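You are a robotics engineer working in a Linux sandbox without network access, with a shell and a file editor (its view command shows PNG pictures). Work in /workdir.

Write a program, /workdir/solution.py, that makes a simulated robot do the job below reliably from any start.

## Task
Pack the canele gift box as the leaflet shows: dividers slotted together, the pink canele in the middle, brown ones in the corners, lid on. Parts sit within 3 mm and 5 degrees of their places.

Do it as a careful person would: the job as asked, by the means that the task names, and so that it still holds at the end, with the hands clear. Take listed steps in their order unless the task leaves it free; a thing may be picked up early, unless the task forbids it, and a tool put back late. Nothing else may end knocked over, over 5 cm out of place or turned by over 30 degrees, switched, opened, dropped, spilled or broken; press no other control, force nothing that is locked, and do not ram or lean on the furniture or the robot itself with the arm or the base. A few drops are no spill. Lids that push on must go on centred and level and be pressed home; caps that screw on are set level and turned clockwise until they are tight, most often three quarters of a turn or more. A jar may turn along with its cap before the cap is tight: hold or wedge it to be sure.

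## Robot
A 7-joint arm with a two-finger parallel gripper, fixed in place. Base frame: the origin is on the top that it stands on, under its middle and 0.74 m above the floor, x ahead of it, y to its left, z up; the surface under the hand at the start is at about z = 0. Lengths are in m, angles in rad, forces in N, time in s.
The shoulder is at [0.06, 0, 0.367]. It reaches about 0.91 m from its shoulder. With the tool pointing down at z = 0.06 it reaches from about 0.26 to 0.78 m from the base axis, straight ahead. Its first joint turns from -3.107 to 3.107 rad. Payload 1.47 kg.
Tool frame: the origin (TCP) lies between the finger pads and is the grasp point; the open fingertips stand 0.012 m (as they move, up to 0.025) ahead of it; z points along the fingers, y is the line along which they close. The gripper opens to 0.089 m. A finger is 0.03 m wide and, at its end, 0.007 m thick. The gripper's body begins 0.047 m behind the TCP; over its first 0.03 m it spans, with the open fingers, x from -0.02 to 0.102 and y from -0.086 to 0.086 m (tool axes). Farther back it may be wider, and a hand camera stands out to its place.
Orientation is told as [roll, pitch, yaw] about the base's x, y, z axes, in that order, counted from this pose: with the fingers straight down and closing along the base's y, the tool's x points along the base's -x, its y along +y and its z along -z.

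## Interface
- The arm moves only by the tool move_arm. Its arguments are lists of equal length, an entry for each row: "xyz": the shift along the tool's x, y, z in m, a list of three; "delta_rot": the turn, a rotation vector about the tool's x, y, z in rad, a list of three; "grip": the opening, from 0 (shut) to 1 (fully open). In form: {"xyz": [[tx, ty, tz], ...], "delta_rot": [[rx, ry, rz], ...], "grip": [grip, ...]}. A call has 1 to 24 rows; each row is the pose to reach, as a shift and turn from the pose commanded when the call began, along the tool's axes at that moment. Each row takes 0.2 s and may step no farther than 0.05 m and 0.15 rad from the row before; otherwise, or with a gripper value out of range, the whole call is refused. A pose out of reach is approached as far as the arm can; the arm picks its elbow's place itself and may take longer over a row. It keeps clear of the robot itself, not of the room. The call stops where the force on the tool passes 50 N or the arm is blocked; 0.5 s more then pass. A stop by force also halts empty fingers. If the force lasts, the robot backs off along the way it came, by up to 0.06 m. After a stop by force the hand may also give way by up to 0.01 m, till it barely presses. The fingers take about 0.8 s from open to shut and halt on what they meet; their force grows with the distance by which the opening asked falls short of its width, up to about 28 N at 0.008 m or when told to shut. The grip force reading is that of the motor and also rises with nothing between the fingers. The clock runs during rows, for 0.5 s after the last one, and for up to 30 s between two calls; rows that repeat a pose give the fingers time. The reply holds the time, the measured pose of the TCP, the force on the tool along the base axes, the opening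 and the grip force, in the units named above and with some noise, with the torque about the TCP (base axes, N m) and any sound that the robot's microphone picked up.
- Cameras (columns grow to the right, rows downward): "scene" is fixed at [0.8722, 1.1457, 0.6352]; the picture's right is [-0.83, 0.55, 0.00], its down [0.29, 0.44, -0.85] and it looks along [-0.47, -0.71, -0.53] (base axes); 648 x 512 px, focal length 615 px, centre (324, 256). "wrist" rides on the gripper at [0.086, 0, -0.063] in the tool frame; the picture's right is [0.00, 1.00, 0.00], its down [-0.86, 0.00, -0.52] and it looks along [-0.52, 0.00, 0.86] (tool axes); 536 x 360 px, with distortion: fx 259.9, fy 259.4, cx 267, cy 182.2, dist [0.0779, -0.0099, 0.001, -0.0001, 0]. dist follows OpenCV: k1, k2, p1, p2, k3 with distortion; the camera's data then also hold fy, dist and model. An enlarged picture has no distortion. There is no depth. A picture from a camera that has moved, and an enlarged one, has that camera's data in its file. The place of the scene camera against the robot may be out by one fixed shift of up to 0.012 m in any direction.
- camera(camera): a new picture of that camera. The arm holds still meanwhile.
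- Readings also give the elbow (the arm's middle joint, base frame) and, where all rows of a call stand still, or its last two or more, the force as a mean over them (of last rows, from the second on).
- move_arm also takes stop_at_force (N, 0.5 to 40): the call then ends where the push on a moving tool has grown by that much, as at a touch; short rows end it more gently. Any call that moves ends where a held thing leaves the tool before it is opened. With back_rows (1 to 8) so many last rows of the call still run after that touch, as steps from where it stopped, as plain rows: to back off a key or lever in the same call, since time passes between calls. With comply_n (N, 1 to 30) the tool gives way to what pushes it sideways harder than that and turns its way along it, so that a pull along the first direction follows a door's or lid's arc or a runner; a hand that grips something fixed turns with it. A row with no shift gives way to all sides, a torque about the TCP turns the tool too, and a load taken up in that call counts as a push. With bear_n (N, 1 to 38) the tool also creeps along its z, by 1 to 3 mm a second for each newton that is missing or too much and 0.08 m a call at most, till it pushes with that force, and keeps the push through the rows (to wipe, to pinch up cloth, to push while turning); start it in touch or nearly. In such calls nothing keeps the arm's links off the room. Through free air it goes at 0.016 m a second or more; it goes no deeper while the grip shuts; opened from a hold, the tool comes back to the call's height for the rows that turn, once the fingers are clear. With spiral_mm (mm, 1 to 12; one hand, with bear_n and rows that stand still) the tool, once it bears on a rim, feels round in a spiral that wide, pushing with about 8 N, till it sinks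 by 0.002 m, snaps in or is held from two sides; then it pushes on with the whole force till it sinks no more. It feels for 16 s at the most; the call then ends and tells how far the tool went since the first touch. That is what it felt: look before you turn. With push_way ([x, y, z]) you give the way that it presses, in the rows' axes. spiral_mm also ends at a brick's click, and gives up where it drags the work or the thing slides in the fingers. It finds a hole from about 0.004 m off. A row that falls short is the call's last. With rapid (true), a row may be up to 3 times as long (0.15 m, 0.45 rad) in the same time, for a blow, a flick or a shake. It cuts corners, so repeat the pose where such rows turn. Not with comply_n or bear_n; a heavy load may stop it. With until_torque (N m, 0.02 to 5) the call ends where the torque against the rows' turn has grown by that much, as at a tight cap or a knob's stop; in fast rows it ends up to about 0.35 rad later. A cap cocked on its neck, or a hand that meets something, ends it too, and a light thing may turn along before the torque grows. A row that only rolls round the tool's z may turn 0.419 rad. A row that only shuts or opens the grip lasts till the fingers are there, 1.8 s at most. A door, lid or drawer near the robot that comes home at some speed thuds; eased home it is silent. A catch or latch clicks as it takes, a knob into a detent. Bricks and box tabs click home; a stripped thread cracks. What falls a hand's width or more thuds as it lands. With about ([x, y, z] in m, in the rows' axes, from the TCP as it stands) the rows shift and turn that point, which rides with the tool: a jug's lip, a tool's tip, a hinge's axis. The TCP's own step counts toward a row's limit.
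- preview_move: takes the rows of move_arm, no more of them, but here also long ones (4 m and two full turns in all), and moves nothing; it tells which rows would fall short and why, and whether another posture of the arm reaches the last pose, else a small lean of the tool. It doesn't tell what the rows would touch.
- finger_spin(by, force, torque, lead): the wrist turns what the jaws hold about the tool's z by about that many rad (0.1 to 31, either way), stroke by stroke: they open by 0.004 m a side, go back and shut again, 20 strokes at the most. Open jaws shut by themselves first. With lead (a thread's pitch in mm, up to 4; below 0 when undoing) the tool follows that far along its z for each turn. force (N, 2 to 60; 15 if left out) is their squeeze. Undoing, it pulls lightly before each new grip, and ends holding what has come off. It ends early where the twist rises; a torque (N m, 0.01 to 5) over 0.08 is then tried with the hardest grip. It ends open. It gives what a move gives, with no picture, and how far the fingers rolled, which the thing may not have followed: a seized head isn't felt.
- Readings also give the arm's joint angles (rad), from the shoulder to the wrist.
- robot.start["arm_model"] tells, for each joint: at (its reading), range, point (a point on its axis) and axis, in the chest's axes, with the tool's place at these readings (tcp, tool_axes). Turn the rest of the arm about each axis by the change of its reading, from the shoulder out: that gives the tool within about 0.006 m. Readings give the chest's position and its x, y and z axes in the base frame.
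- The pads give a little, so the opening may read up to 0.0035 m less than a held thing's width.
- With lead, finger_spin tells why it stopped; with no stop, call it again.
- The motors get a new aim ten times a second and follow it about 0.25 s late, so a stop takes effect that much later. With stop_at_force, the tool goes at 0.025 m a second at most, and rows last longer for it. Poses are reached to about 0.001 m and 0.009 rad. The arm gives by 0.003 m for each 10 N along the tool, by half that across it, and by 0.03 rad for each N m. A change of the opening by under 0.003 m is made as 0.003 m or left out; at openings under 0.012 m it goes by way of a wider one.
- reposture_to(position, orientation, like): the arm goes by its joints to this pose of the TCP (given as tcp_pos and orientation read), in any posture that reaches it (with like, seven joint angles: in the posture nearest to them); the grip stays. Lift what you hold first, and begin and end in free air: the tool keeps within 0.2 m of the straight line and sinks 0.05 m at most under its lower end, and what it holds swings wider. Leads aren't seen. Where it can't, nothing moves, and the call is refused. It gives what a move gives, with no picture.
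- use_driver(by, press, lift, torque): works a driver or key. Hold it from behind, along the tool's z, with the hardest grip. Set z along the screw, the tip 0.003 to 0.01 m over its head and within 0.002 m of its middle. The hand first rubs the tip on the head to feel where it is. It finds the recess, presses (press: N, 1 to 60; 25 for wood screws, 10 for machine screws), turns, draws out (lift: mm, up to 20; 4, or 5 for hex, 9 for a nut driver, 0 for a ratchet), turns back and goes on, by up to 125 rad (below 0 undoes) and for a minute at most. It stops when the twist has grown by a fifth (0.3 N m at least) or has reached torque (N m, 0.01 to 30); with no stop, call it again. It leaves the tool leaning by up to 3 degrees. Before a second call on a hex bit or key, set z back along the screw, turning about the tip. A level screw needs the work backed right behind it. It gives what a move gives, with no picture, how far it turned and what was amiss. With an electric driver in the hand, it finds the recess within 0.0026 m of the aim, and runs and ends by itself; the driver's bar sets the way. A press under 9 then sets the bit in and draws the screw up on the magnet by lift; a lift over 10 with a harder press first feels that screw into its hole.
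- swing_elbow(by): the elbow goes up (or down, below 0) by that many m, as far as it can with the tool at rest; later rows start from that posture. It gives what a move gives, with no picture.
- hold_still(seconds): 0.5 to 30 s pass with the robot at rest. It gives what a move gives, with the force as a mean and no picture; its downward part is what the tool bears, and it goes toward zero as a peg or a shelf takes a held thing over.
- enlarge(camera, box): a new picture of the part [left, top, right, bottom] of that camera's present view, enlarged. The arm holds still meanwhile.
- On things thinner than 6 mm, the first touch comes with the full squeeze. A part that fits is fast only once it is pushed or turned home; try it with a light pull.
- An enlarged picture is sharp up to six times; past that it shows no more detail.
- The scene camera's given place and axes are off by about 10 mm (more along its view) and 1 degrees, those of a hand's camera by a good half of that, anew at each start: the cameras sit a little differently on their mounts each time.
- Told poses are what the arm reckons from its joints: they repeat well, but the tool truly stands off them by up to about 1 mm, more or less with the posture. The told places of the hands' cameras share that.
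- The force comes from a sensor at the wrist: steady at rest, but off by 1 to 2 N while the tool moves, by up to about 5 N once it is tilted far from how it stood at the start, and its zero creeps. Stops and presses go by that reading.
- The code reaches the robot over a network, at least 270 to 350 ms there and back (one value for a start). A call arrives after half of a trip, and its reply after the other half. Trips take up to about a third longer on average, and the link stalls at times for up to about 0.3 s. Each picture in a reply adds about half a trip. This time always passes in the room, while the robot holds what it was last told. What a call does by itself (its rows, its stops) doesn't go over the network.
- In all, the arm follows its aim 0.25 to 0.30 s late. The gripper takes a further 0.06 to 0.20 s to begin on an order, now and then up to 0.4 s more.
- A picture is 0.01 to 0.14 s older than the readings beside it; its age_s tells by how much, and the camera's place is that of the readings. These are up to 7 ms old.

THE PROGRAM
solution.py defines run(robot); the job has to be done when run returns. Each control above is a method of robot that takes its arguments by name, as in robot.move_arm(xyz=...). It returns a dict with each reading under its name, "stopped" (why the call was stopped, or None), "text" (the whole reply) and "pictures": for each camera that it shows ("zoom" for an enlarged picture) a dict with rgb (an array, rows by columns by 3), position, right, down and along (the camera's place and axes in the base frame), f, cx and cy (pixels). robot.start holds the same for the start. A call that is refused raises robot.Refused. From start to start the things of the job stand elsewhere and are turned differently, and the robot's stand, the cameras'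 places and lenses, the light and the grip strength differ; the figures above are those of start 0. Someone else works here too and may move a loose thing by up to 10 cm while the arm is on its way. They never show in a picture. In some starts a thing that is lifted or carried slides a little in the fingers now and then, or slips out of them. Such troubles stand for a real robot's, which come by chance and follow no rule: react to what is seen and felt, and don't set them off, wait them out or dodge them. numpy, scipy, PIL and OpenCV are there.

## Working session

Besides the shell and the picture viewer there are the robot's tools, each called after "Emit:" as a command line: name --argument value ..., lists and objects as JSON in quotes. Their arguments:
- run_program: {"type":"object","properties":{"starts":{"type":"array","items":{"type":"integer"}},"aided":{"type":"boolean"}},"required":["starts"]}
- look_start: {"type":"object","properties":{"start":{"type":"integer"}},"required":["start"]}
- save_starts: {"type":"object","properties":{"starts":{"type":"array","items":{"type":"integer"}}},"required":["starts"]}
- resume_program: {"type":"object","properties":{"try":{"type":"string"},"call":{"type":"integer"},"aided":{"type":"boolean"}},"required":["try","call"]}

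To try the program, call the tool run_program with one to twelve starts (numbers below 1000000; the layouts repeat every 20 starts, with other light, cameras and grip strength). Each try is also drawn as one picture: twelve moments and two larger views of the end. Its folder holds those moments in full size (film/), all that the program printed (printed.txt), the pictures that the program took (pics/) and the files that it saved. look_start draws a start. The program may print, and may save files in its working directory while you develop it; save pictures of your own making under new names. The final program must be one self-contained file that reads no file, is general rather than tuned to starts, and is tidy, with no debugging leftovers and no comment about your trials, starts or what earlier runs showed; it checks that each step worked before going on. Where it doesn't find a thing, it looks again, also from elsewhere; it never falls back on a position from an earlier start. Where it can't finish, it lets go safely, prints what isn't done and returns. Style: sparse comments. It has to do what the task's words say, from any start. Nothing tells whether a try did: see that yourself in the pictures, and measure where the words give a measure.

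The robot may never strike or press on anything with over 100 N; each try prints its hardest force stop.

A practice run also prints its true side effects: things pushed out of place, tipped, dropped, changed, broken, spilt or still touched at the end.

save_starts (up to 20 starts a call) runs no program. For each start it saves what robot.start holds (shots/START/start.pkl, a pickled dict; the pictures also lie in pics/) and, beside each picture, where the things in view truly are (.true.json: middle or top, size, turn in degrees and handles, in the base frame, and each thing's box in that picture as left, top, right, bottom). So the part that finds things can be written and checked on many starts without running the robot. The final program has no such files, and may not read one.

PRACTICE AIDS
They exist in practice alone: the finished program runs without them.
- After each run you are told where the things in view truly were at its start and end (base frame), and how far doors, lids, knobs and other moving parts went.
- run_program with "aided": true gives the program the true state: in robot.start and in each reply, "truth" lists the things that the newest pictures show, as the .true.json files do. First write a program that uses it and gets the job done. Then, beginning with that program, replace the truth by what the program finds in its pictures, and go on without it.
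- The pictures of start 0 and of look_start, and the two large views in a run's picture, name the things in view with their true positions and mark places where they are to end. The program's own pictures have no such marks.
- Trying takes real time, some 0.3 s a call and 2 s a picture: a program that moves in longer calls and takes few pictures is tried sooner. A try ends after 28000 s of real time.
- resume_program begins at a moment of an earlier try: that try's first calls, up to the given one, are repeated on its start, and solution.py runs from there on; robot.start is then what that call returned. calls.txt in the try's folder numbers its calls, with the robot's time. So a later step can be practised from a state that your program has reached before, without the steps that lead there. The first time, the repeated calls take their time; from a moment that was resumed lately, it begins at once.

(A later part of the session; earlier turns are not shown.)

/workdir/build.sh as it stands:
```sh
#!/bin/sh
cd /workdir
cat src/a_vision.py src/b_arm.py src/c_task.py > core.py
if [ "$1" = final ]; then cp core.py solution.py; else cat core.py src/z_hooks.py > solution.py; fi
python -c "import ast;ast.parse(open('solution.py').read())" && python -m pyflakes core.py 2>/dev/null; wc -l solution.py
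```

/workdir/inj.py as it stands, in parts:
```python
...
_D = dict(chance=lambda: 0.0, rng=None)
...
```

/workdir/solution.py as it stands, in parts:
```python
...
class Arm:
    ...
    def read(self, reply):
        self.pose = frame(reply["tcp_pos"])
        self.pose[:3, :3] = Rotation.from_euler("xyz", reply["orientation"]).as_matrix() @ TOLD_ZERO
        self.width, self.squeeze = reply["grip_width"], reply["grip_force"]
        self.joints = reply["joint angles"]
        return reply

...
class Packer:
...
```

```bash
cd /workdir && sed -n 400,760p src/c_task.py
```

```text
        loose = [pose for kind, pose in seen if kind == colour and not self.in_box(pose)
                 and fit([view], CANELES[kind], pose, SLIDING, (0.005, 0.003), 1.5 * MM).match > 0.35]
        return sorted(loose, key=lambda pose: apart(pose, self.box))

    def stray_canele(self, colour):
        """Where a canele of this colour is in the box, other than one that is packed, or None."""
        done = [self.box @ place for kind, place in self.packed.values() if kind == colour]
        for pose in scan(self.inspect(), CANELES[colour], self.box[:2, 3], 0.1, 0.016):
            if self.in_box(pose, 0.005) and all(apart(pose, cell) > 0.014 for cell in done):
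                return pose
        return None

    def others(self, pose):
        packed = [self.box @ place for _, place in self.packed.values()]
        return [other for other in self.caneles + packed if apart(other, pose) > 0.025]

    def locate_canele(self, colour, guess):
        """Its pose from close pictures, exactly upright if it stands."""
        inside = self.in_box(guess)
        model = (CANELES_IN_SHADE if inside else CANELES)[colour]
        views = [self.look_down_on(guess)]
        poses = scan(views[0], model, guess[:2, 3], 0.02, guess[2, 3], 1)
        if not poses:
            raise Trouble(f"the {colour} canele is no longer there")
        guess = poses[0]
        views.append(self.past_obstacles(self.look_closely(guess, 0.16, (-0.2, -0.35), self.outward + ALL_ROUND), guess))
        rough = max((fit(views, model, raised(guess, z), (0.01, 0.01, 0.01, 0, 0, 0), (0.01, 0.005, 0.002), 0.9 * MM)
                     for z in (0, -0.01, 0.012, 0.024)), key=lambda found: found.match).pose
        leaning = fit(views, model, rough, (0.005, 0.005, 0.005, 0.2, 0.2, 0), tolerance=0.9 * MM)
        level = BOX_FLOOR if inside else min((0.0, STAND_TOP), key=lambda z: abs(z - rough[2, 3]))
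        standing = fit(views, model, upright(*rough[:2, 3], level), SLIDING, tolerance=0.9 * MM)
        if standing.match > 0.6 and tilt_of(leaning.pose) < 0.14:
            return standing.pose
        facings = yaw_of(self.arm.aim) + np.array([-1.6, -1.1, 1.1, 1.6])
        views.append(self.past_obstacles(self.look_closely(rough, 0.18, (-0.2, -0.35), facings), rough))
        middle = frame((0, 0, CANELE_HIGH / 2))
        turns = [lean * heading(k * np.pi / 4) for lean in (0.5, QUARTER, np.pi - 0.5) for k in range(8)]
        fits = [fit(views, model, rough @ middle @ frame(turn=turn) @ np.linalg.inv(middle),
                    (0.008, 0.008, 0.008, 0.3, 0.3, 0), tolerance=0.9 * MM) for turn in turns + [(0, 0, 0), (np.pi, 0, 0)]]
        best = max(fits, key=lambda found: found.match)
        if best.match < 0.45:
            raise Trouble(f"the {colour} canele is not clearly seen")
        return best.pose

    def take_canele(self, pose, hand, pinch):
        """Closes on it and returns its pose in the hand."""
        self.arm.move(raised(hand, 0.016 + 0.025 * np.sin(tilt_of(pose))), 0.03, opening=CANELE_OPENING)
        self.arm.move(hand, 0.002, touch=3)
        if self.arm.height > hand[2, 3] + (0.005 if tilt_of(pose) > 0 else 0.002):
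            raise Trouble("the fingers met something beside the canele")
        self.way_back = [self.arm.aim]
        self.arm.grip(pinch)
        if not self.arm.holding:
            raise Trouble("the fingers missed the canele")
        held = between(self.arm.pose, pose)
        held[1, 3] -= apply(held, (0, 0, CANELE_HIGH / 2))[1]
        return held

    def set_canele(self, goal):
        if self.arm.move(raised(goal, 0.005), 0.003, touch=3) and self.arm.height > goal[2, 3] + 0.014:
            raise Trouble("the canele met something on its way down")
        self.arm.move(raised(goal, -0.3 * MM), 0.7 * MM, touch=2.5)
        self.arm.grip(CANELE_OPENING - 0.002)
        self.arm.rise(goal[2, 3] + 0.02, 0.005)

    def take_any_way(self, colour, pose):
        """Takes a canele by its upper end or else, if it lies, by both ends. Returns also the tilt that rights it."""
        others = self.others(pose)
        topsy = tilt_of(pose) > 2.0
        upper = pose @ frame((0, 0, CANELE_HIGH), (np.pi, 0, 0)) if topsy else pose
        lean, towards = tilt_of(upper), np.arctan2(upper[1, 2], upper[0, 2])
        facings = ALL_ROUND if lean < 0.15 else [towards] if lean > 0.6 and not topsy else [towards, towards + np.pi]
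        hands = [canele_grasp(upper, facing, tilt) for tilt in (-0.35, -0.2, 0, 0.2) for facing in facings]
        hands = [hand for hand in hands if self.arm.chain.strain(hand) < 0.9]
        sunk = [self.sunk_in_box(hand) for hand in hands]
        if hands and (min(sunk) < 0.003 or lean < 1.1):
            hands = [raised(hand, depth) for hand, depth in zip(hands, sunk) if depth < max(min(sunk), 0.002) + MM]
            held = self.take_canele(pose, self.choose(hands, 0.004, others, 0.07), PINCH[colour] + topsy * STOUTER)
            # It comes upright by itself from half a radian.
            lean = wrap(lean_in(held) - 1) + 1
            return held, 0.75 if topsy else np.clip(lean - np.clip(lean - 0.35, 0, 0.45), -0.35, 1.1)
        middle = apply(pose, (0, 0, CANELE_HIGH / 2)) + (0, 0, fingertip(0.036))
        hands = [hand_at(middle, towards + turn) for turn in (-QUARTER, QUARTER)]
        hand = self.choose([raised(hand, self.sunk_in_box(hand)) for hand in hands], 0.004, others, 0.07)
        return self.take_canele(pose, hand, PINCH[colour] + STOUTER), 0.0

    def move_canele(self, colour, pose):
        """Moves one that cannot be taken from above to a free spot, as upright as the hand can turn it."""
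        others = self.others(pose)
        spots = [polar(radius_of(pose[:3, 3]) + step, bearing(pose[:3, 3])) for step in (0, 0.06, 0.12)]
        spots = [spot for spot in self.vacated + spots if radius_of(spot) > 0.25 and not self.in_box(frame(spot), 0.05)
                 and all(apart(frame(spot), other) > 0.06 for other in others)][:4]
        held, tilt = self.take_any_way(colour, pose)
        self.arm.rise(self.arm.height + 0.07, 0.01)
        # A hand that leans far has to point back and aside, or the wrist flips and the elbow swings down.
        turns = (-2.3, -2.0, -1.7, 1.7, 2.0, 2.3) if tilt > 0.36 else ALL_ROUND
        goal = self.choose([setting_down(held, spot, bearing(spot) + turn, tilt) for spot in spots for turn in turns],
                           0.04, others, 0.07)
        upright_hand = hand_at(goal[:3, 3] + (0, 0, 0.08), yaw_of(goal))
        self.arm.travel(upright_hand)
        self.arm.travel(raised(goal, 0.06))
        self.arm.move(raised(goal, 0.02), 0.01)
        self.set_canele(goal)
        self.arm.rise(goal[2, 3] + 0.06)
        self.arm.travel(upright_hand)
        return upright(*apply(goal @ held, (0, 0, 0.01))[:2], STAND_TOP)

    def fetch_canele(self, colour):
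        """Takes a canele of this colour from above and returns its pose in the hand."""
        pose = self.stray_canele(colour) if self.in_doubt else None
        if pose is None:
            pose = self.search("canele", lambda view, spot: self.spot_caneles(view, spot, colour))
        else:
            self.spot_caneles(self.overview(self.last_seen["canele"]), self.last_seen["canele"], colour)
        for _ in range(5):
            pose = self.locate_canele(colour, pose)
            hand = None
            if tilt_of(pose) == 0:
                with suppress(OutOfReach):
                    hand = self.choose([canele_grasp(pose, facing, 0) for facing in self.outward + ALL_ROUND],
                                       0.008, self.others(pose), 0.05)
            if hand is not None:
                held = self.take_canele(pose, hand, PINCH[colour])
                if not self.in_box(pose):
                    self.vacated.append(pose[:3, 3])
                    self.last_seen["canele"] = np.mean(self.vacated, 0)
                self.arm.rise(0.11, 0.01)
                return held
            pose = self.move_canele(colour, pose)
        raise Trouble(f"the {colour} canele does not stand where it can be taken")

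    def canele_home(self, place, held):
        return setting_down(held, (self.box @ place)[:3, 3], self.outward, 0)

    def canele_in_cell(self, colour, place):
        """Where the canele stands in this cell, or None."""
        for _ in range(2):
            before = self.box
            self.arm.rise(0.09)
            view = self.look_down_on(self.box @ place)
            self.inspect()
            if apart(before, self.box) < 0.003:
                break
        cell, model = self.box @ place, CANELES_IN_SHADE[colour]
        poses = scan(view, model._replace(probes=model.probes[:3]), cell[:2, 3], 0.012, BOX_FLOOR, 1)
        if not poses:
            return None
        found = max((fit([view], model, guess, SLIDING, tolerance=MM) for guess in (cell, poses[0])),
                    key=lambda found: found.match)
        return found.pose if found.match > 0.58 else None

    def pack_canele(self, number):
        colour, place = CANELE_PLACES[number]
        self.packed.pop(number, None)
        pose = self.canele_in_cell(colour, place) if self.in_doubt else None
        if pose is None:
            held = self.fetch_canele(colour)
            over = upright(max(place[0, 3], 0.02), place[1, 3], BOX_FLOOR + 0.055)
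            self.line_up(lambda: self.canele_home(over, held))
            goal = self.canele_home(place, held)
            self.arm.move(raised(goal, 0.045), 0.02, eased=True)
            if not self.arm.holding:
                raise Trouble("the canele is not in the fingers")
            self.set_canele(goal)
            pose = self.canele_in_cell(colour, place)
        for limit in (0.0018, 0.002, 0.0022, 0.0025):
            if pose is None:
                break
            if apart(pose, self.box @ place) < limit:
                self.packed[number] = colour, place
                return
            held = self.take_canele(pose, canele_grasp(pose, self.outward, 0), PINCH[colour])
            self.arm.rise(self.arm.height + 0.005, 0.002)
            self.set_canele(self.canele_home(place, held))
            pose = self.canele_in_cell(colour, place)
        raise Trouble(f"the {colour} canele does not stand in the middle of its cell")

    def check_caneles(self):
        """Goes over the cells once more if anything may have upset them."""
        view = self.inspect()
        self.in_doubt = True
        for number, (colour, place) in enumerate(CANELE_PLACES):
            if self.disturbed or not view.share(colour, ring(0.009, 0.034, 12), self.box @ place) > 0.5:
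                self.pack_canele(number)
        self.disturbed = False

    # ------------------------------------------------------------ the lid

    def lid_home(self, held):
        """The hand's pose with the lid on the box, from the side that leaves the arm most room."""
        hands = [self.box @ upright(0, 0, BOX_FLOOR, k * QUARTER) @ np.linalg.inv(held) for k in range(4)]
        return max(hands, key=lambda hand: min(self.clearance(hand, 0.04), 0.04) - 0.02 * abs(wrist_turn(hand))
                   - 0.02 * self.arm.chain.strain(raised(hand, 0.05)))

    def spot_lids(self, view, spot):
        fits = [fit_lid(view, guess) for z in (0, 0.025) for guess in scan(view, LID, spot, 0.25, z, 2)]
        return [found.pose for found in sorted(fits, key=lambda found: -found.count) if found.match > 0.6]

    def draw_lid_in(self, lid):
        """Slides a lid that lies out of reach back the way it was moved, or toward the arm."""
        way = self.lid_first_seen[:3, 3] - lid[:3, 3]
        way = 0.03 * -heading(bearing(lid[:3, 3])) if np.linalg.norm(way) < 0.03 else way * min(1, 0.06 / np.linalg.norm(way))
        inward = -heading(bearing(lid[:3, 3]))
        edge = (LID_HALF - 0.02) / abs(inward @ lid[:3, :3]).max()
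        hand = hand_at(lid[:3, 3] + edge * inward + (0, 0, LID_TOP), bearing(lid[:3, 3]), 0.8) @ frame((0.015, 0, -fingertip(0)))
        self.arm.travel(raised(hand, 0.04), 0)
        self.arm.move(raised(hand, -0.004), 0.002, touch=4)
        self.arm.move(raised(self.arm.aim, -0.002))
        self.arm.move(frame(way * (1, 1, 0)) @ self.arm.aim, 0.005)
        self.arm.rise(0.13)

    def take_lid(self, lid):
        """Takes it by the knob and returns its pose in the hand."""
        def merit(choice):
            hand = knob_grasp(lid, *choice)
            room = min(self.clearance(pose, 0.04) for pose in (hand, self.lid_home(between(hand, lid))))
            strain = max(self.arm.chain.strain(raised(hand, z)) for z in (0, 0.07))
            return min(room, 0.04) - 0.02 * abs(choice[0] - radial) - 0.03 * choice[1] - 0.03 * strain - (strain > 1)

        radial = bearing(lid[:3, 3])
        turns = (-0.4, -0.2, 0, 0.2, 0.4) if radius_of(lid[:3, 3]) > 0.6 else np.arange(-1.8, 1.9, 0.3)
        facing, tilt = max(((radial + turn, tilt) for turn in turns for tilt in (0.65, 0.8, 0.9, 1.0)), key=merit)
        if self.lid_first_seen is None:
            self.lid_first_seen = lid
        if merit((facing, tilt)) < -1 and radius_of(lid[:3, 3]) > 0.6:
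            self.draw_lid_in(lid)
            raise Trouble("the lid is out of reach")
        self.arm.travel(knob_grasp(lid, facing, tilt) @ frame((0.02, 0, -0.05)), 0.06)
        found = fit_lid(self.look(), lid)
        if found.match < 0.55:
            raise Trouble("the lid is no longer there")
        hand = knob_grasp(found.pose, facing, tilt)
        self.arm.move(raised(hand, 0.03), opening=0.045)
        if self.arm.move(hand, 0.004, touch=5):
            raise Trouble("the fingers met something beside the knob")
        self.way_back = [self.arm.aim]
        self.arm.grip(0)
        if not 0.017 < self.arm.width < 0.03:
            raise Trouble("the fingers missed the knob")
        held = between(self.arm.pose, found.pose)
        self.arm.move(raised(self.arm.aim, 0.07), 0.015)
        return held

    def carry_lid(self, held):
        """Brings it to the box without passing over the leaflet's foot."""
        x, y = between(self.box, self.arm.pose @ held)[:2, 3]
        stations = [frame(self.box[:3, :3] @ (0.0, np.sign(y) * 0.2, 0.1)) @ self.lid_home(held)]
        if x < 0:
            stations.insert(0, frame(self.box[:3, :3] @ (-x, np.sign(y) * 0.7 * x, 0)) @ self.arm.aim)
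        for station in stations:
            self.arm.move(station, 0.025, eased=True)
            self.way_back.append(station)

    def lid_in_hand(self, held):
        found = fit([self.look()], LID, self.arm.pose @ held, (0.005, 0.005, 0.005, 0.05, 0.05, 0.05), tolerance=0.8 * MM)
        if found.match < 0.45:
            raise Trouble("the lid is not in the fingers as it was")
        return between(self.arm.pose, found.pose)

    def release_lid(self):
        self.arm.grip(0.045)
        self.arm.move(raised(self.arm.aim, 0.04), 0.015)

    def lower_lid(self, held):
        for x, y in ((0, 0), (1, 0), (-1, 0), (0, 1), (0, -1), (0, 0)):
            self.arm.move(raised(self.lid_home(held), 0.05), 0.025, eased=True)
            held = self.lid_in_hand(held)
            goal = frame(self.box[:3, :3] @ (x * 1.3 * MM, y * 1.3 * MM, 0)) @ self.lid_home(held)
            self.arm.move(raised(goal, 0.044), 0.01)
            if self.arm.move(raised(goal, 0.018), 1.3 * MM, touch=3):
                if self.arm.height > goal[2, 3] + 0.031:
                    raise Trouble("the lid met something above the box")
            else:
                self.arm.move(raised(goal, -0.004), 0.002, touch=8)
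                if self.arm.height < goal[2, 3] + 0.004:
                    self.release_lid()
                    return
        raise Trouble("the lid does not go on")

    def lay_lid_aside(self, lid):
        """Puts it on the caneles' empty board."""
        held = self.lid_in_hand(self.take_lid(lid))
        x, y, _ = np.mean(self.vacated[:len(CANELE_PLACES)], 0)
        goal = self.choose([upright(x, y, STAND_TOP, yaw) @ np.linalg.inv(held) for yaw in ALL_ROUND], 0.04, lift=0.09)
        self.arm.move(raised(goal, 0.09), 0.025, eased=True)
        self.arm.move(raised(goal, 0.01), 0.01)
        self.arm.move(raised(goal, -0.012), 0.002, touch=4)
        self.release_lid()
        self.last_seen["lid"] = np.array([x, y, 0])

    def lid_sits(self):
        self.arm.rise(0.12)
        self.arm.travel(vantage(self.box[:3, 3], 0.33, self.outward, 0.35), FULL_OPENING)
        view = self.look_at(self.box, 0.125, 0.07)
        fits = recognise(view, LID, self.box[:2, 3], 0.05, TILTED, (BOX_FLOOR, 0.02, BOX_RIM), most=1)
        return fits and fits[0].match > 0.6 and abs(fits[0].pose[2, 3] - BOX_FLOOR) < 0.0025 and tilt_of(fits[0].pose) < 0.035

    def pack_lid(self):
        if self.in_doubt:
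            if self.lid_sits():
                return
            lid = self.search("lid", self.spot_lids)
            if lid[2, 3] != 0 and self.in_box(lid, 0.11):
                self.lay_lid_aside(lid)
            self.check_caneles()
        held = self.take_lid(self.search("lid", self.spot_lids))
        self.carry_lid(held)
        self.lower_lid(self.lid_in_hand(held))
        if not self.lid_sits():
            raise Trouble("the lid is not home")

    # ------------------------------------------------------------ all of it

    def let_go(self):
        """Puts back what is in the fingers and lifts the hand."""
        if self.arm.holding and self.way_back:
            taken_at = self.way_back[0]
            with suppress(Trouble):
                self.arm.rise(taken_at[2, 3] + 0.06, 0.01)
                for station in self.way_back[:0:-1] + [raised(taken_at, 0.06)]:
                    self.arm.move(station, 0.025, eased=True)
                self.arm.move(taken_at, 0.002, touch=3)
        with suppress(Trouble):
            self.arm.grip(min(self.arm.width + 0.012, FULL_OPENING))
            self.arm.rise(0.12)

    def persist(self, step, *args):
        for attempt in range(TRIES):
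            self.in_doubt = attempt > 0
            try:
                return step(*args)
            except (Trouble, self.robot.Refused):
                self.disturbed |= bool(self.packed) and self.in_box(self.arm.pose, 0.12)
                self.let_go()
                if attempt == TRIES - 1:
                    raise


def run(robot):
    packer = Packer(robot)
    steps = [("finding the box", packer.get_bearings, ())]
    steps += [(f"a {place[0]} divider", packer.pack_divider, place) for place in DIVIDER_PLACES]
    steps += [(f"a {place[0]} canele", packer.pack_canele, (k,)) for k, place in enumerate(CANELE_PLACES)]
    steps += [("the check of the caneles", packer.check_caneles, ()), ("the lid", packer.pack_lid, ())]
    for number, (_, step, args) in enumerate(steps):
        try:
            packer.persist(step, *args)
        except (Trouble, robot.Refused) as trouble:
            print(f"Stopped, as {trouble}. Not done: {', '.join(name for name, _, _ in steps[number:])}.")
            return
    print("The gift box is packed.")
```

```bash
cd /workdir && cat src/z_hooks.py; echo ------; cat inj.py; echo ------; cat sc1.py; echo ------; cat mkres.py; echo -----; cat dev/r.py; echo ----; cat c.sh; cat ed.py; ls; ls tries 2>/dev/null | tail -30
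```

```text
# ======================= practice hooks (not in the final program)
import pickle as _pickle, sys as _sys, traceback as _tb, functools as _ft
_S = dict(n=0, truth={}, pics=[], clock=0, lens=None)
def _log(*a):
    with open("out.txt", "a") as f: print(*a, file=f)
def _p(T): return "[%.1f %.1f %.1f y%.1f t%.1f]" % (*(T[:3, 3] * 1000), np.degrees(yaw_of(T)), np.degrees(tilt_of(T)))
def _name(model):
    return {id(BOX): "box", id(LID): "lid", **{id(m): "div-" + c for c, m in DIVIDERS.items()}, **{id(m): "can-" + c for c, m in [*CANELES.items(), *CANELES_IN_SHADE.items()]}}.get(id(model), "?")
_TN = {"box": "paulownia box", "lid": "wooden box lid", "div-white": "box divider", "div-red": "box divider", "can-pink": "berry canele", "can-green": "matcha canele", "can-brown": "plain canele"}
_fit = fit
_FITS = []
def fit(views, model, guess, freedom, *a, **k):
    f = _fit(views, model, guess, freedom, *a, **k)
    fr = _sys._getframe(1); who = fr.f_code.co_name
    while who.startswith("<"): fr = fr.f_back; who = fr.f_code.co_name
    if who == "recognise" and fr.f_back.f_code.co_name == "lid_sits": who = "lid_sits"
    if who in ("recognise", "spot_dividers", "calibrate", "spot_caneles"): return f
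    t = [t for t in getattr(views[-1], "truth", []) if t["name"] == _TN.get(_name(model))]
    s = ""
    if t:
        mid = apply(f.pose, (0, 0, {"box": .016, "lid": .0355, "div": .013, "can": .0185}[_name(model)[:3]]))
        t = min(t, key=lambda t: np.linalg.norm(t["centre"] - mid))
        s = " err %s tyaw %s ttilt %s" % (((mid - t["centre"]) * 1000).round(1), t["yaw"], t["tilt"])
    d = between(guess, f.pose)
    if who != "locate_canele" or len(views) == 2 and freedom[2] < 0.01: _log("     fit#%s %s %s %s d%s m%.2f n%d doubt%.2f%s" % (getattr(views[-1], "n", "?"), who, _name(model), _p(f.pose), (d[:3, 3] * 1000).round(1), f.match, f.count, f.doubt[:2].max() * 1000, s))
    _FITS.append(dict(n=[getattr(v, "n", None) for v in views], who=who, model=_name(model), guess=guess, pose=f.pose, match=f.match))
    return f
_end_on = end_on
def end_on(view, colour, pose):
    r = _end_on(view, colour, pose)
    _log("     end_on", None if r is None else round(between(pose, r)[0, 3] * 1000, 1))
    return r
class _Proxy:
    def __init__(s, r): s._r = r; s.start = r.start; s.Refused = r.Refused
    def __getattr__(s, name):
        def call(**k):
            try: r = getattr(s._r, name)(**k)
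            except s._r.Refused as e:
                _log("   REFUSED", name, e); raise
            _S["n"] += 1
            if name == "preview_move":
                if "would fall short" in r: _log("     preview short:", r["text"][:200].replace("\n", " "))
                return r
            if "truth" in r: _S["truth"] = r["truth"]
            if "tcp_pos" in r:
                extra = [l for l in r["text"].split("\n") if l.split(":")[0] not in ("clock", "tcp_pos", "orientation", "force", "torque", "grip_width", "grip_force", "joint angles", "elbow", "chest position", "chest axes", "mean force", "hardest press of base, trunk or arm so far", "stops so far", "joints allow a turn about the tool's z of")]
                if "leant" in r["text"]: print("LEANT", _S["n"])
                _log("   %d %s t%.0f %s F%s w%.1f/%.1f g%.1f q=%s e%.2f %s %s" % (_S["n"], name[:4], r["clock"], (np.array(r["tcp_pos"]) * 1000).round(1), r["force"], r["grip_width"] * 1000, k["grip"][-1] * 88.8 if "grip" in k else -1, r["grip_force"], ",".join("%.1f" % v for v in r["joint angles"][1:]), r["elbow"][2], ("touch%s" % k["stop_at_force"]) if "stop_at_force" in k else "", (r["stopped"], extra) if r["stopped"] or extra else ""))
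            return r
        return call
_look = Packer.look
def _look2(self, *a, **k):
    v = _look(self, *a, **k); v.n = _S["n"]; v.truth = _S["truth"]
    _S["pics"].append(dict(n=v.n, hand=self.arm.pose.copy(), width=self.arm.width, truth=v.truth, box=self.box, who=[f.name for f in _tb.extract_stack()[-5:-1]]))
    return v
Packer.look = _look2
def _wrap(name):
    f = getattr(Packer, name)
    @_ft.wraps(f)
    def g(self, *a, **k):
        _log("STEP", name, *[x for x in a if isinstance(x, str)])
        try: r = f(self, *a, **k)
        except Trouble as e:
            _log("TROUBLE", name, e, "call", _S["n"]); print("T", _S["n"], name, e); raise
        if name == "get_bearings":
            _log("  mount", (self.lens.mount[:3, 3] * 1000).round(1), (turn_of(self.lens.mount) * 1000).round(1), "box", _p(self.box), "leaflet", self.leaflet is not None and _p(self.leaflet), self.last_seen)
        _S["lens"] = (self.lens.mount, self.lens.tint); _S["leaflet"] = self.leaflet
        return r
    setattr(Packer, name, g)
for _n in ("get_bearings", "pack_divider", "pack_canele", "move_canele", "lay_lid_aside", "check_caneles", "pack_lid"): _wrap(_n)
def _final():
    pics = [p for p in _S["pics"] if "inspect" in p["who"] and p["truth"]]
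    boxes = [f for f in _FITS if f["model"] == "box"]
    if not pics: return
    p = pics[-1]; B = [f for f in boxes if f["n"] == [p["n"]]][-1]["pose"]
    out = []; B = B.copy()
    for t in p["truth"]:
        if t["name"] == "paulownia box": B[:2, 3] = t["centre"][:2]
    for t in p["truth"]:
        l = apply(np.linalg.inv(B), t["centre"]) * 1000
        if t["name"].endswith(" canele") and abs(l[:2]).max() < 90:
            out.append("%.1f" % np.linalg.norm(l - np.r_[54.4 * np.round(l[:2] / 54.4), 24.5]) + ("t%d" % t["tilt"] if t["tilt"] > 1 else ""))
    print("off", " ".join(out), "calls", _S["n"])
_loc = Packer.locate_canele
def _loc2(self, colour, guess):
    k = len(_FITS)
    try: r = _loc(self, colour, guess)
    except Trouble:
        _log("   LOCATE failed, best", max([f["match"] for f in _FITS[k + 6:]], default=0)); raise
    mid = apply(r, (0, 0, .0185)); T = [t for t in _S["truth"] if t["name"] == _TN["can-" + colour]]
    t = min(T, key=lambda t: np.linalg.norm(t["centre"] - mid)) if T else None
    _log("   LOCATED", _p(r), "m%.2f" % [f["match"] for f in _FITS[k:] if f["pose"] is r][0], t and ("err", ((mid - t["centre"]) * 1000).round(1), "true", t["centre"], "tilt", t["tilt"]))
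    return r
Packer.locate_canele = _loc2
_run = run
def _inject(robot): return robot
#INJECT
def run(robot):
    np.set_printoptions(suppress=True, linewidth=200, precision=3)
    try:
        _run(_Proxy(_inject(robot)))
    except Exception:
        _log(_tb.format_exc()); print(_tb.format_exc()[-600:])
    _final()
    _pickle.dump(dict(pics=_S["pics"], lens=_S["lens"], leaflet=_S.get("leaflet"), wrist=_S.get("wrist"), fits=_FITS), open("log.pkl", "wb"))
------
"""inj.py FILE: builds solution.py with the practice scenario in FILE and a way to drop what is carried."""
import sys, subprocess
subprocess.run('./build.sh',shell=True,cwd='/workdir')
base='''
_D = dict(chance=lambda: 0.0, rng=None)
_move = Arm.move
def _move2(self, goal, step=0.045, opening=None, touch=None, eased=False):
    if _D["rng"] is None: _D["rng"] = np.random.default_rng(int(abs(self.robot.start["tcp_pos"][0]) * 1e4 + self.robot.start["pictures"]["wrist"]["rgb"].sum()) % 99991)
    if self.holding and not touch and apart(goal, self.aim) > 0.06 and _D["rng"].random() < _D["chance"]():
        poses = self.path(self.aim, goal, step, eased)[:22]
        k = int(_D["rng"].integers(1, len(poses) + 1))
        rows = self.rows(poses[:k + 2]); wide = min(1, (self.width + 0.012) / FULL_OPENING)
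        rows["grip"] = [g if i < k - 1 else wide for i, g in enumerate(rows["grip"])]
        self.read(self.robot.move_arm(**rows)); self.aim = poses[:k + 2][-1]
        self.grip(self.opening)
        _log("INJECTED drop row", k, "of", len(poses)); print("DROP", _S["n"], k, len(poses))
        raise Trouble("the move was stopped: the held thing left the tool (injected)")
    return _move(self, goal, step, opening, touch, eased)
Arm.move = _move2
'''
s=open('/workdir/solution.py').read().replace('#INJECT',base+open(sys.argv[1]).read())
open('/workdir/solution.py','w').write(s)
------
def _run(robot):
    P = Packer(robot); P.persist(P.get_bearings)
    first = int(_D["rng"].integers(0, 3))
    for k, (colour, place) in enumerate(DIVIDER_PLACES[:first + 2]):
        if k < first:
            P.persist(P.pack_divider, colour, place); continue
        _D["chance"] = lambda: 1.0
        try:
            held = P.fetch_divider(colour); before = _S["truth"]
            P.insert_divider(colour, place, held)
        except Trouble as e:
            if "injected" not in str(e): print(e); P.let_go(); continue
        _D["chance"] = lambda: 0.0
        P.let_go()
        spot = apply(P.box, (0, 0.1, 0.015))
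        P.arm.travel(vantage(spot, 0.34, P.outward, 0.35), FULL_OPENING); P.look(); n = _S["n"]
        old = [t["centre"] for t in before if t["name"] == "box divider"] + [apply(P.box @ p, (0, 0, 0.013)) for _, p in DIVIDER_PLACES[:first]] + _S.setdefault("old", [])
        T = [t for t in _S["truth"] if t["name"] == "box divider"]
        t = max(T, key=lambda t: min(np.linalg.norm(np.subtract(t["centre"], o)) for o in old) + 0.0005 * t["tilt"] * (t["centre"] not in _S["old"]))
        _S["old"].append(t["centre"])
        print("FELL", n, colour, (apply(np.linalg.inv(P.box), t["centre"]) * 1000).round(), "yaw", round(wrap(np.radians(t["yaw"]) - P.outward, np.pi) * 57.3), "tilt", t["tilt"])
        _log("FELL", n, colour, t)
        yaw = P.outward + wrap(np.radians(t["yaw"]) - P.outward, np.pi)
        pose = upright(*t["centre"], yaw)
        for side in (-1, 0, 1):
            P.arm.travel(pose @ hand_at((0, 0, 0), 0) @ frame(turn=(0.4 * side, 0, 0)) @ FINGERS_DOWN @ vantage((0, 0, 0), 0.24, 0, 0.3), FULL_OPENING)
            P.look_at(upright(*t["centre"][:2]), 0.095, 0.04)
------
"""mkres.py RUN CALL CODE: builds a solution.py that goes on from that call with the packer's state restored."""
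import sys, base64, pickle, subprocess
sys.path.insert(0,'/workdir/dev')
subprocess.run('./build.sh',shell=True,cwd='/workdir')
from r import *
R=Run(sys.argv[1]); call=int(sys.argv[2]); code=sys.argv[3]
n=max(k for k in R.pics if k<=call); w=R.view(n)
st=pickle.load(open('/workdir/shots/0/start.pkl','rb'))
wr=json.load(open(R.dir+'/pics/000_wrist.json')) if os.path.exists(R.dir+'/pics/000_wrist.json') else R.log['wrist']
wr={k:wr[k] for k in ('position','right','down','along','f','cx','cy')}
S=dict(arm_model=st['arm_model'],chest=list(st['chest position']),wrist=wr,cih=between(w.hand,w.told).tolist(),mount=R.lens.mount.tolist(),tint=list(map(float,R.lens.tint)),box=w.box.tolist(),leaflet=R.log['leaflet'].tolist(),call=call)
src=open('/workdir/solution.py').read()
src=src.replace('#INJECT','''_R = _pickle.loads(__import__("base64").b64decode(%r))
def _run(robot):
    robot.start = dict(robot.start, arm_model=_R["arm_model"], pictures=dict(wrist=dict(_R["wrist"], rgb=np.zeros((360, 536, 3), np.uint8))))
    robot.start["chest position"] = _R["chest"]; _S["n"] = _R["call"]; _S["wrist"] = _R["wrist"]
    P = Packer(robot); arm = P.arm
    P.camera_in_hand = np.array(_R["cih"]); P.lens.mount = np.array(_R["mount"]); P.lens.tint = np.array(_R["tint"])
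    P.box = np.array(_R["box"]); P.leaflet = np.array(_R["leaflet"]); _S["lens"] = (P.lens.mount, P.lens.tint); _S["leaflet"] = P.leaflet
    P.last_seen = dict(canele=apply(P.box, (0, -0.25, 0.01)), divider=apply(P.box, (0, 0.2, 0.01)), lid=apply(P.box, (0, 0.38, 0)))
    P.vacated = []
    if arm.holding: arm.opening = 0 if arm.squeeze > 15 else 0.0297
'''%base64.b64encode(pickle.dumps(S,2)).decode()+''.join('    '+l+'\n' for l in code.split('\n')))
open('/workdir/solution.py','w').write(src)
-----
import sys; sys.path.insert(0,'/workdir/dev'); sys.path.insert(0,'/workdir')
from off import *
from core import *
import core
class Run:
    def __init__(s,name):
        s.dir=glob.glob('/workdir/runs/'+name)[0]; s.log=pickle.load(open(s.dir+'/log.pkl','rb'))
        s.lens=Lens()
        if s.log['lens']: s.lens.mount,s.lens.tint=s.log['lens']
        fs=sorted(glob.glob(s.dir+'/pics/*zoom.png'),key=lambda f:int(os.path.basename(f).split('_')[0]))
        sc=json.load(open(s.dir+'/pics/000_scene.json'))['position'] if os.path.exists(s.dir+'/pics/000_scene.json') else [9,9,9]
        fs=[f for f in fs if np.linalg.norm(np.array(json.load(open(f[:-4]+'.json'))['position'])-sc)>0.01]
        fs=fs[len(fs)-len(s.log['pics']):]
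        s.pics={p['n']:dict(p,file=f) for p,f in zip(s.log['pics'],fs)}
    def view(s,n):
        p=s.pics[n]; d=load(p['file']); w=View(d,s.lens); w.rgb=d['rgb']; w.truth=p['truth']; w.hand=p['hand']; w.box=p['box']; w.n=n; w.width=p['width']
        for k in (-1,1): w=w.without(finger_points(p['width'],k),p['hand'])
        return w
    def fits(s,who=None,model=None):
        return [f for f in s.log['fits'] if (who is None or f['who']==who) and (model is None or f['model'].startswith(model))]
def draw(w,model=None,pose=None,reach=0.0015,img=None):
    im=(np.ascontiguousarray(w.rgb[:,:,::-1]) if img is None else img).copy()
    cs,_=cv2.findContours(w.hidden,cv2.RETR_LIST,cv2.CHAIN_APPROX_SIMPLE); cv2.drawContours(im,cs,-1,(255,255,0),1)
    if model is not None:
        for a,b,_,c in model.edges(between(pose,w.camera)[:3,3]):
            p=w.project(np.array([a,b]),pose)[0]; cv2.line(im,tuple((p[0]*16).astype(int)),tuple((p[1]*16).astype(int)),(255,0,0),1,cv2.LINE_AA,4)
        P,e,n,_=trace(w,model,pose,reach)
        for q in e: cv2.circle(im,tuple((q*16).astype(int)),16,(0,255,0),-1,cv2.LINE_AA,4)
    return im
def gray(m,lo=0,hi=1): return cv2.cvtColor((np.clip((m-lo)/(hi-lo),0,1)*255).astype(np.uint8),cv2.COLOR_GRAY2BGR)
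def crop(w,im,pose,half=0.04,size=260,z=0.018):
    c,d=w.project(np.array([[0,0,z]]),pose); r=half*w.focal/d[0]; k=size/(2*r)
    return cv2.warpAffine(im,np.array([[k,0,size/2-k*c[0,0]],[0,k,size/2-k*c[0,1]]]),(size,size),flags=cv2.INTER_CUBIC)
def grid(ims,cols,out,scale=1):
    ims=list(ims)
    while len(ims)%cols: ims.append(np.zeros_like(ims[0]))
    m=np.vstack([np.hstack(ims[i:i+cols]) for i in range(0,len(ims),cols)])
    cv2.imwrite(out,cv2.resize(m,None,fx=scale,fy=scale,interpolation=cv2.INTER_AREA))
def show(T): return np.r_[T[:3,3]*1000,np.degrees(yaw_of(T)),np.degrees(tilt_of(T))].round(1)
def tru(w,name): return [t for t in w.truth if t['name']==name]
TN={"pink":"berry canele","green":"matcha canele","brown":"plain canele"}
----
#!/bin/sh
awk -v a=$2 -v b=$3 '/^   [0-9]+ /{n=$1} n>=a&&n<=b' /workdir/runs/$1/out.txt | sed 's/("stopped in row \([0-9]*\): the force on the tool changed.*/TOUCH\1/; s/ doubt[0-9.]*//; s/ q3=[-0-9.]*//' | cut -c1-${4:-150}
class Ed:
    def __init__(s,p): s.p='/workdir/'+p; s.t=open(s.p).read()
    def rep(s,a,b):
        assert s.t.count(a)==1,(s.t.count(a),a); s.t=s.t.replace(a,b)
    def span(s,a,b,new):
        i=s.t.index(a); j=s.t.index(b,i) if b else len(s.t); s.t=s.t[:i]+new+s.t[j:]
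    def save(s): open(s.p,'w').write(s.t)
build.sh
c.sh
core.py
dev
ed.py
inj.py
kin.py
m1.png
m2.png
m3.png
mkres.py
mont.py
pics
runs
sc1.py
shots
solution.py
src
src_v1
src_v2
src_v3
src_v4
start0
t46.py
```

```bash
cd /workdir && cp -r src src_v5 && cat > sc2.py <<'EOF'
_D["on"] = False; _D["left"] = 0
_fc = Packer.fetch_canele
def _fc2(self, colour):
    _D["chance"] = lambda: 0.0
    held = _fc(self, colour)
    if _D["left"] > 0 and _D["rng"].random() < 0.45:
        _D["left"] -= 1; _D["chance"] = lambda: 1.0
    return held
Packer.fetch_canele = _fc2
_lg = Packer.let_go
def _lg2(self):
    _D["chance"] = lambda: 0.0
    return _lg(self)
Packer.let_go = _lg2
_sc = Packer.set_canele
def _sc2(self, goal):
    _D["chance"] = lambda: 0.0
    return _sc(self, goal)
Packer.set_canele = _sc2
_D["left"] = 3
EOF
python inj.py sc2.py && python -c "import ast;ast.parse(open('solution.py').read())"
```

```text
1496 solution.py
```

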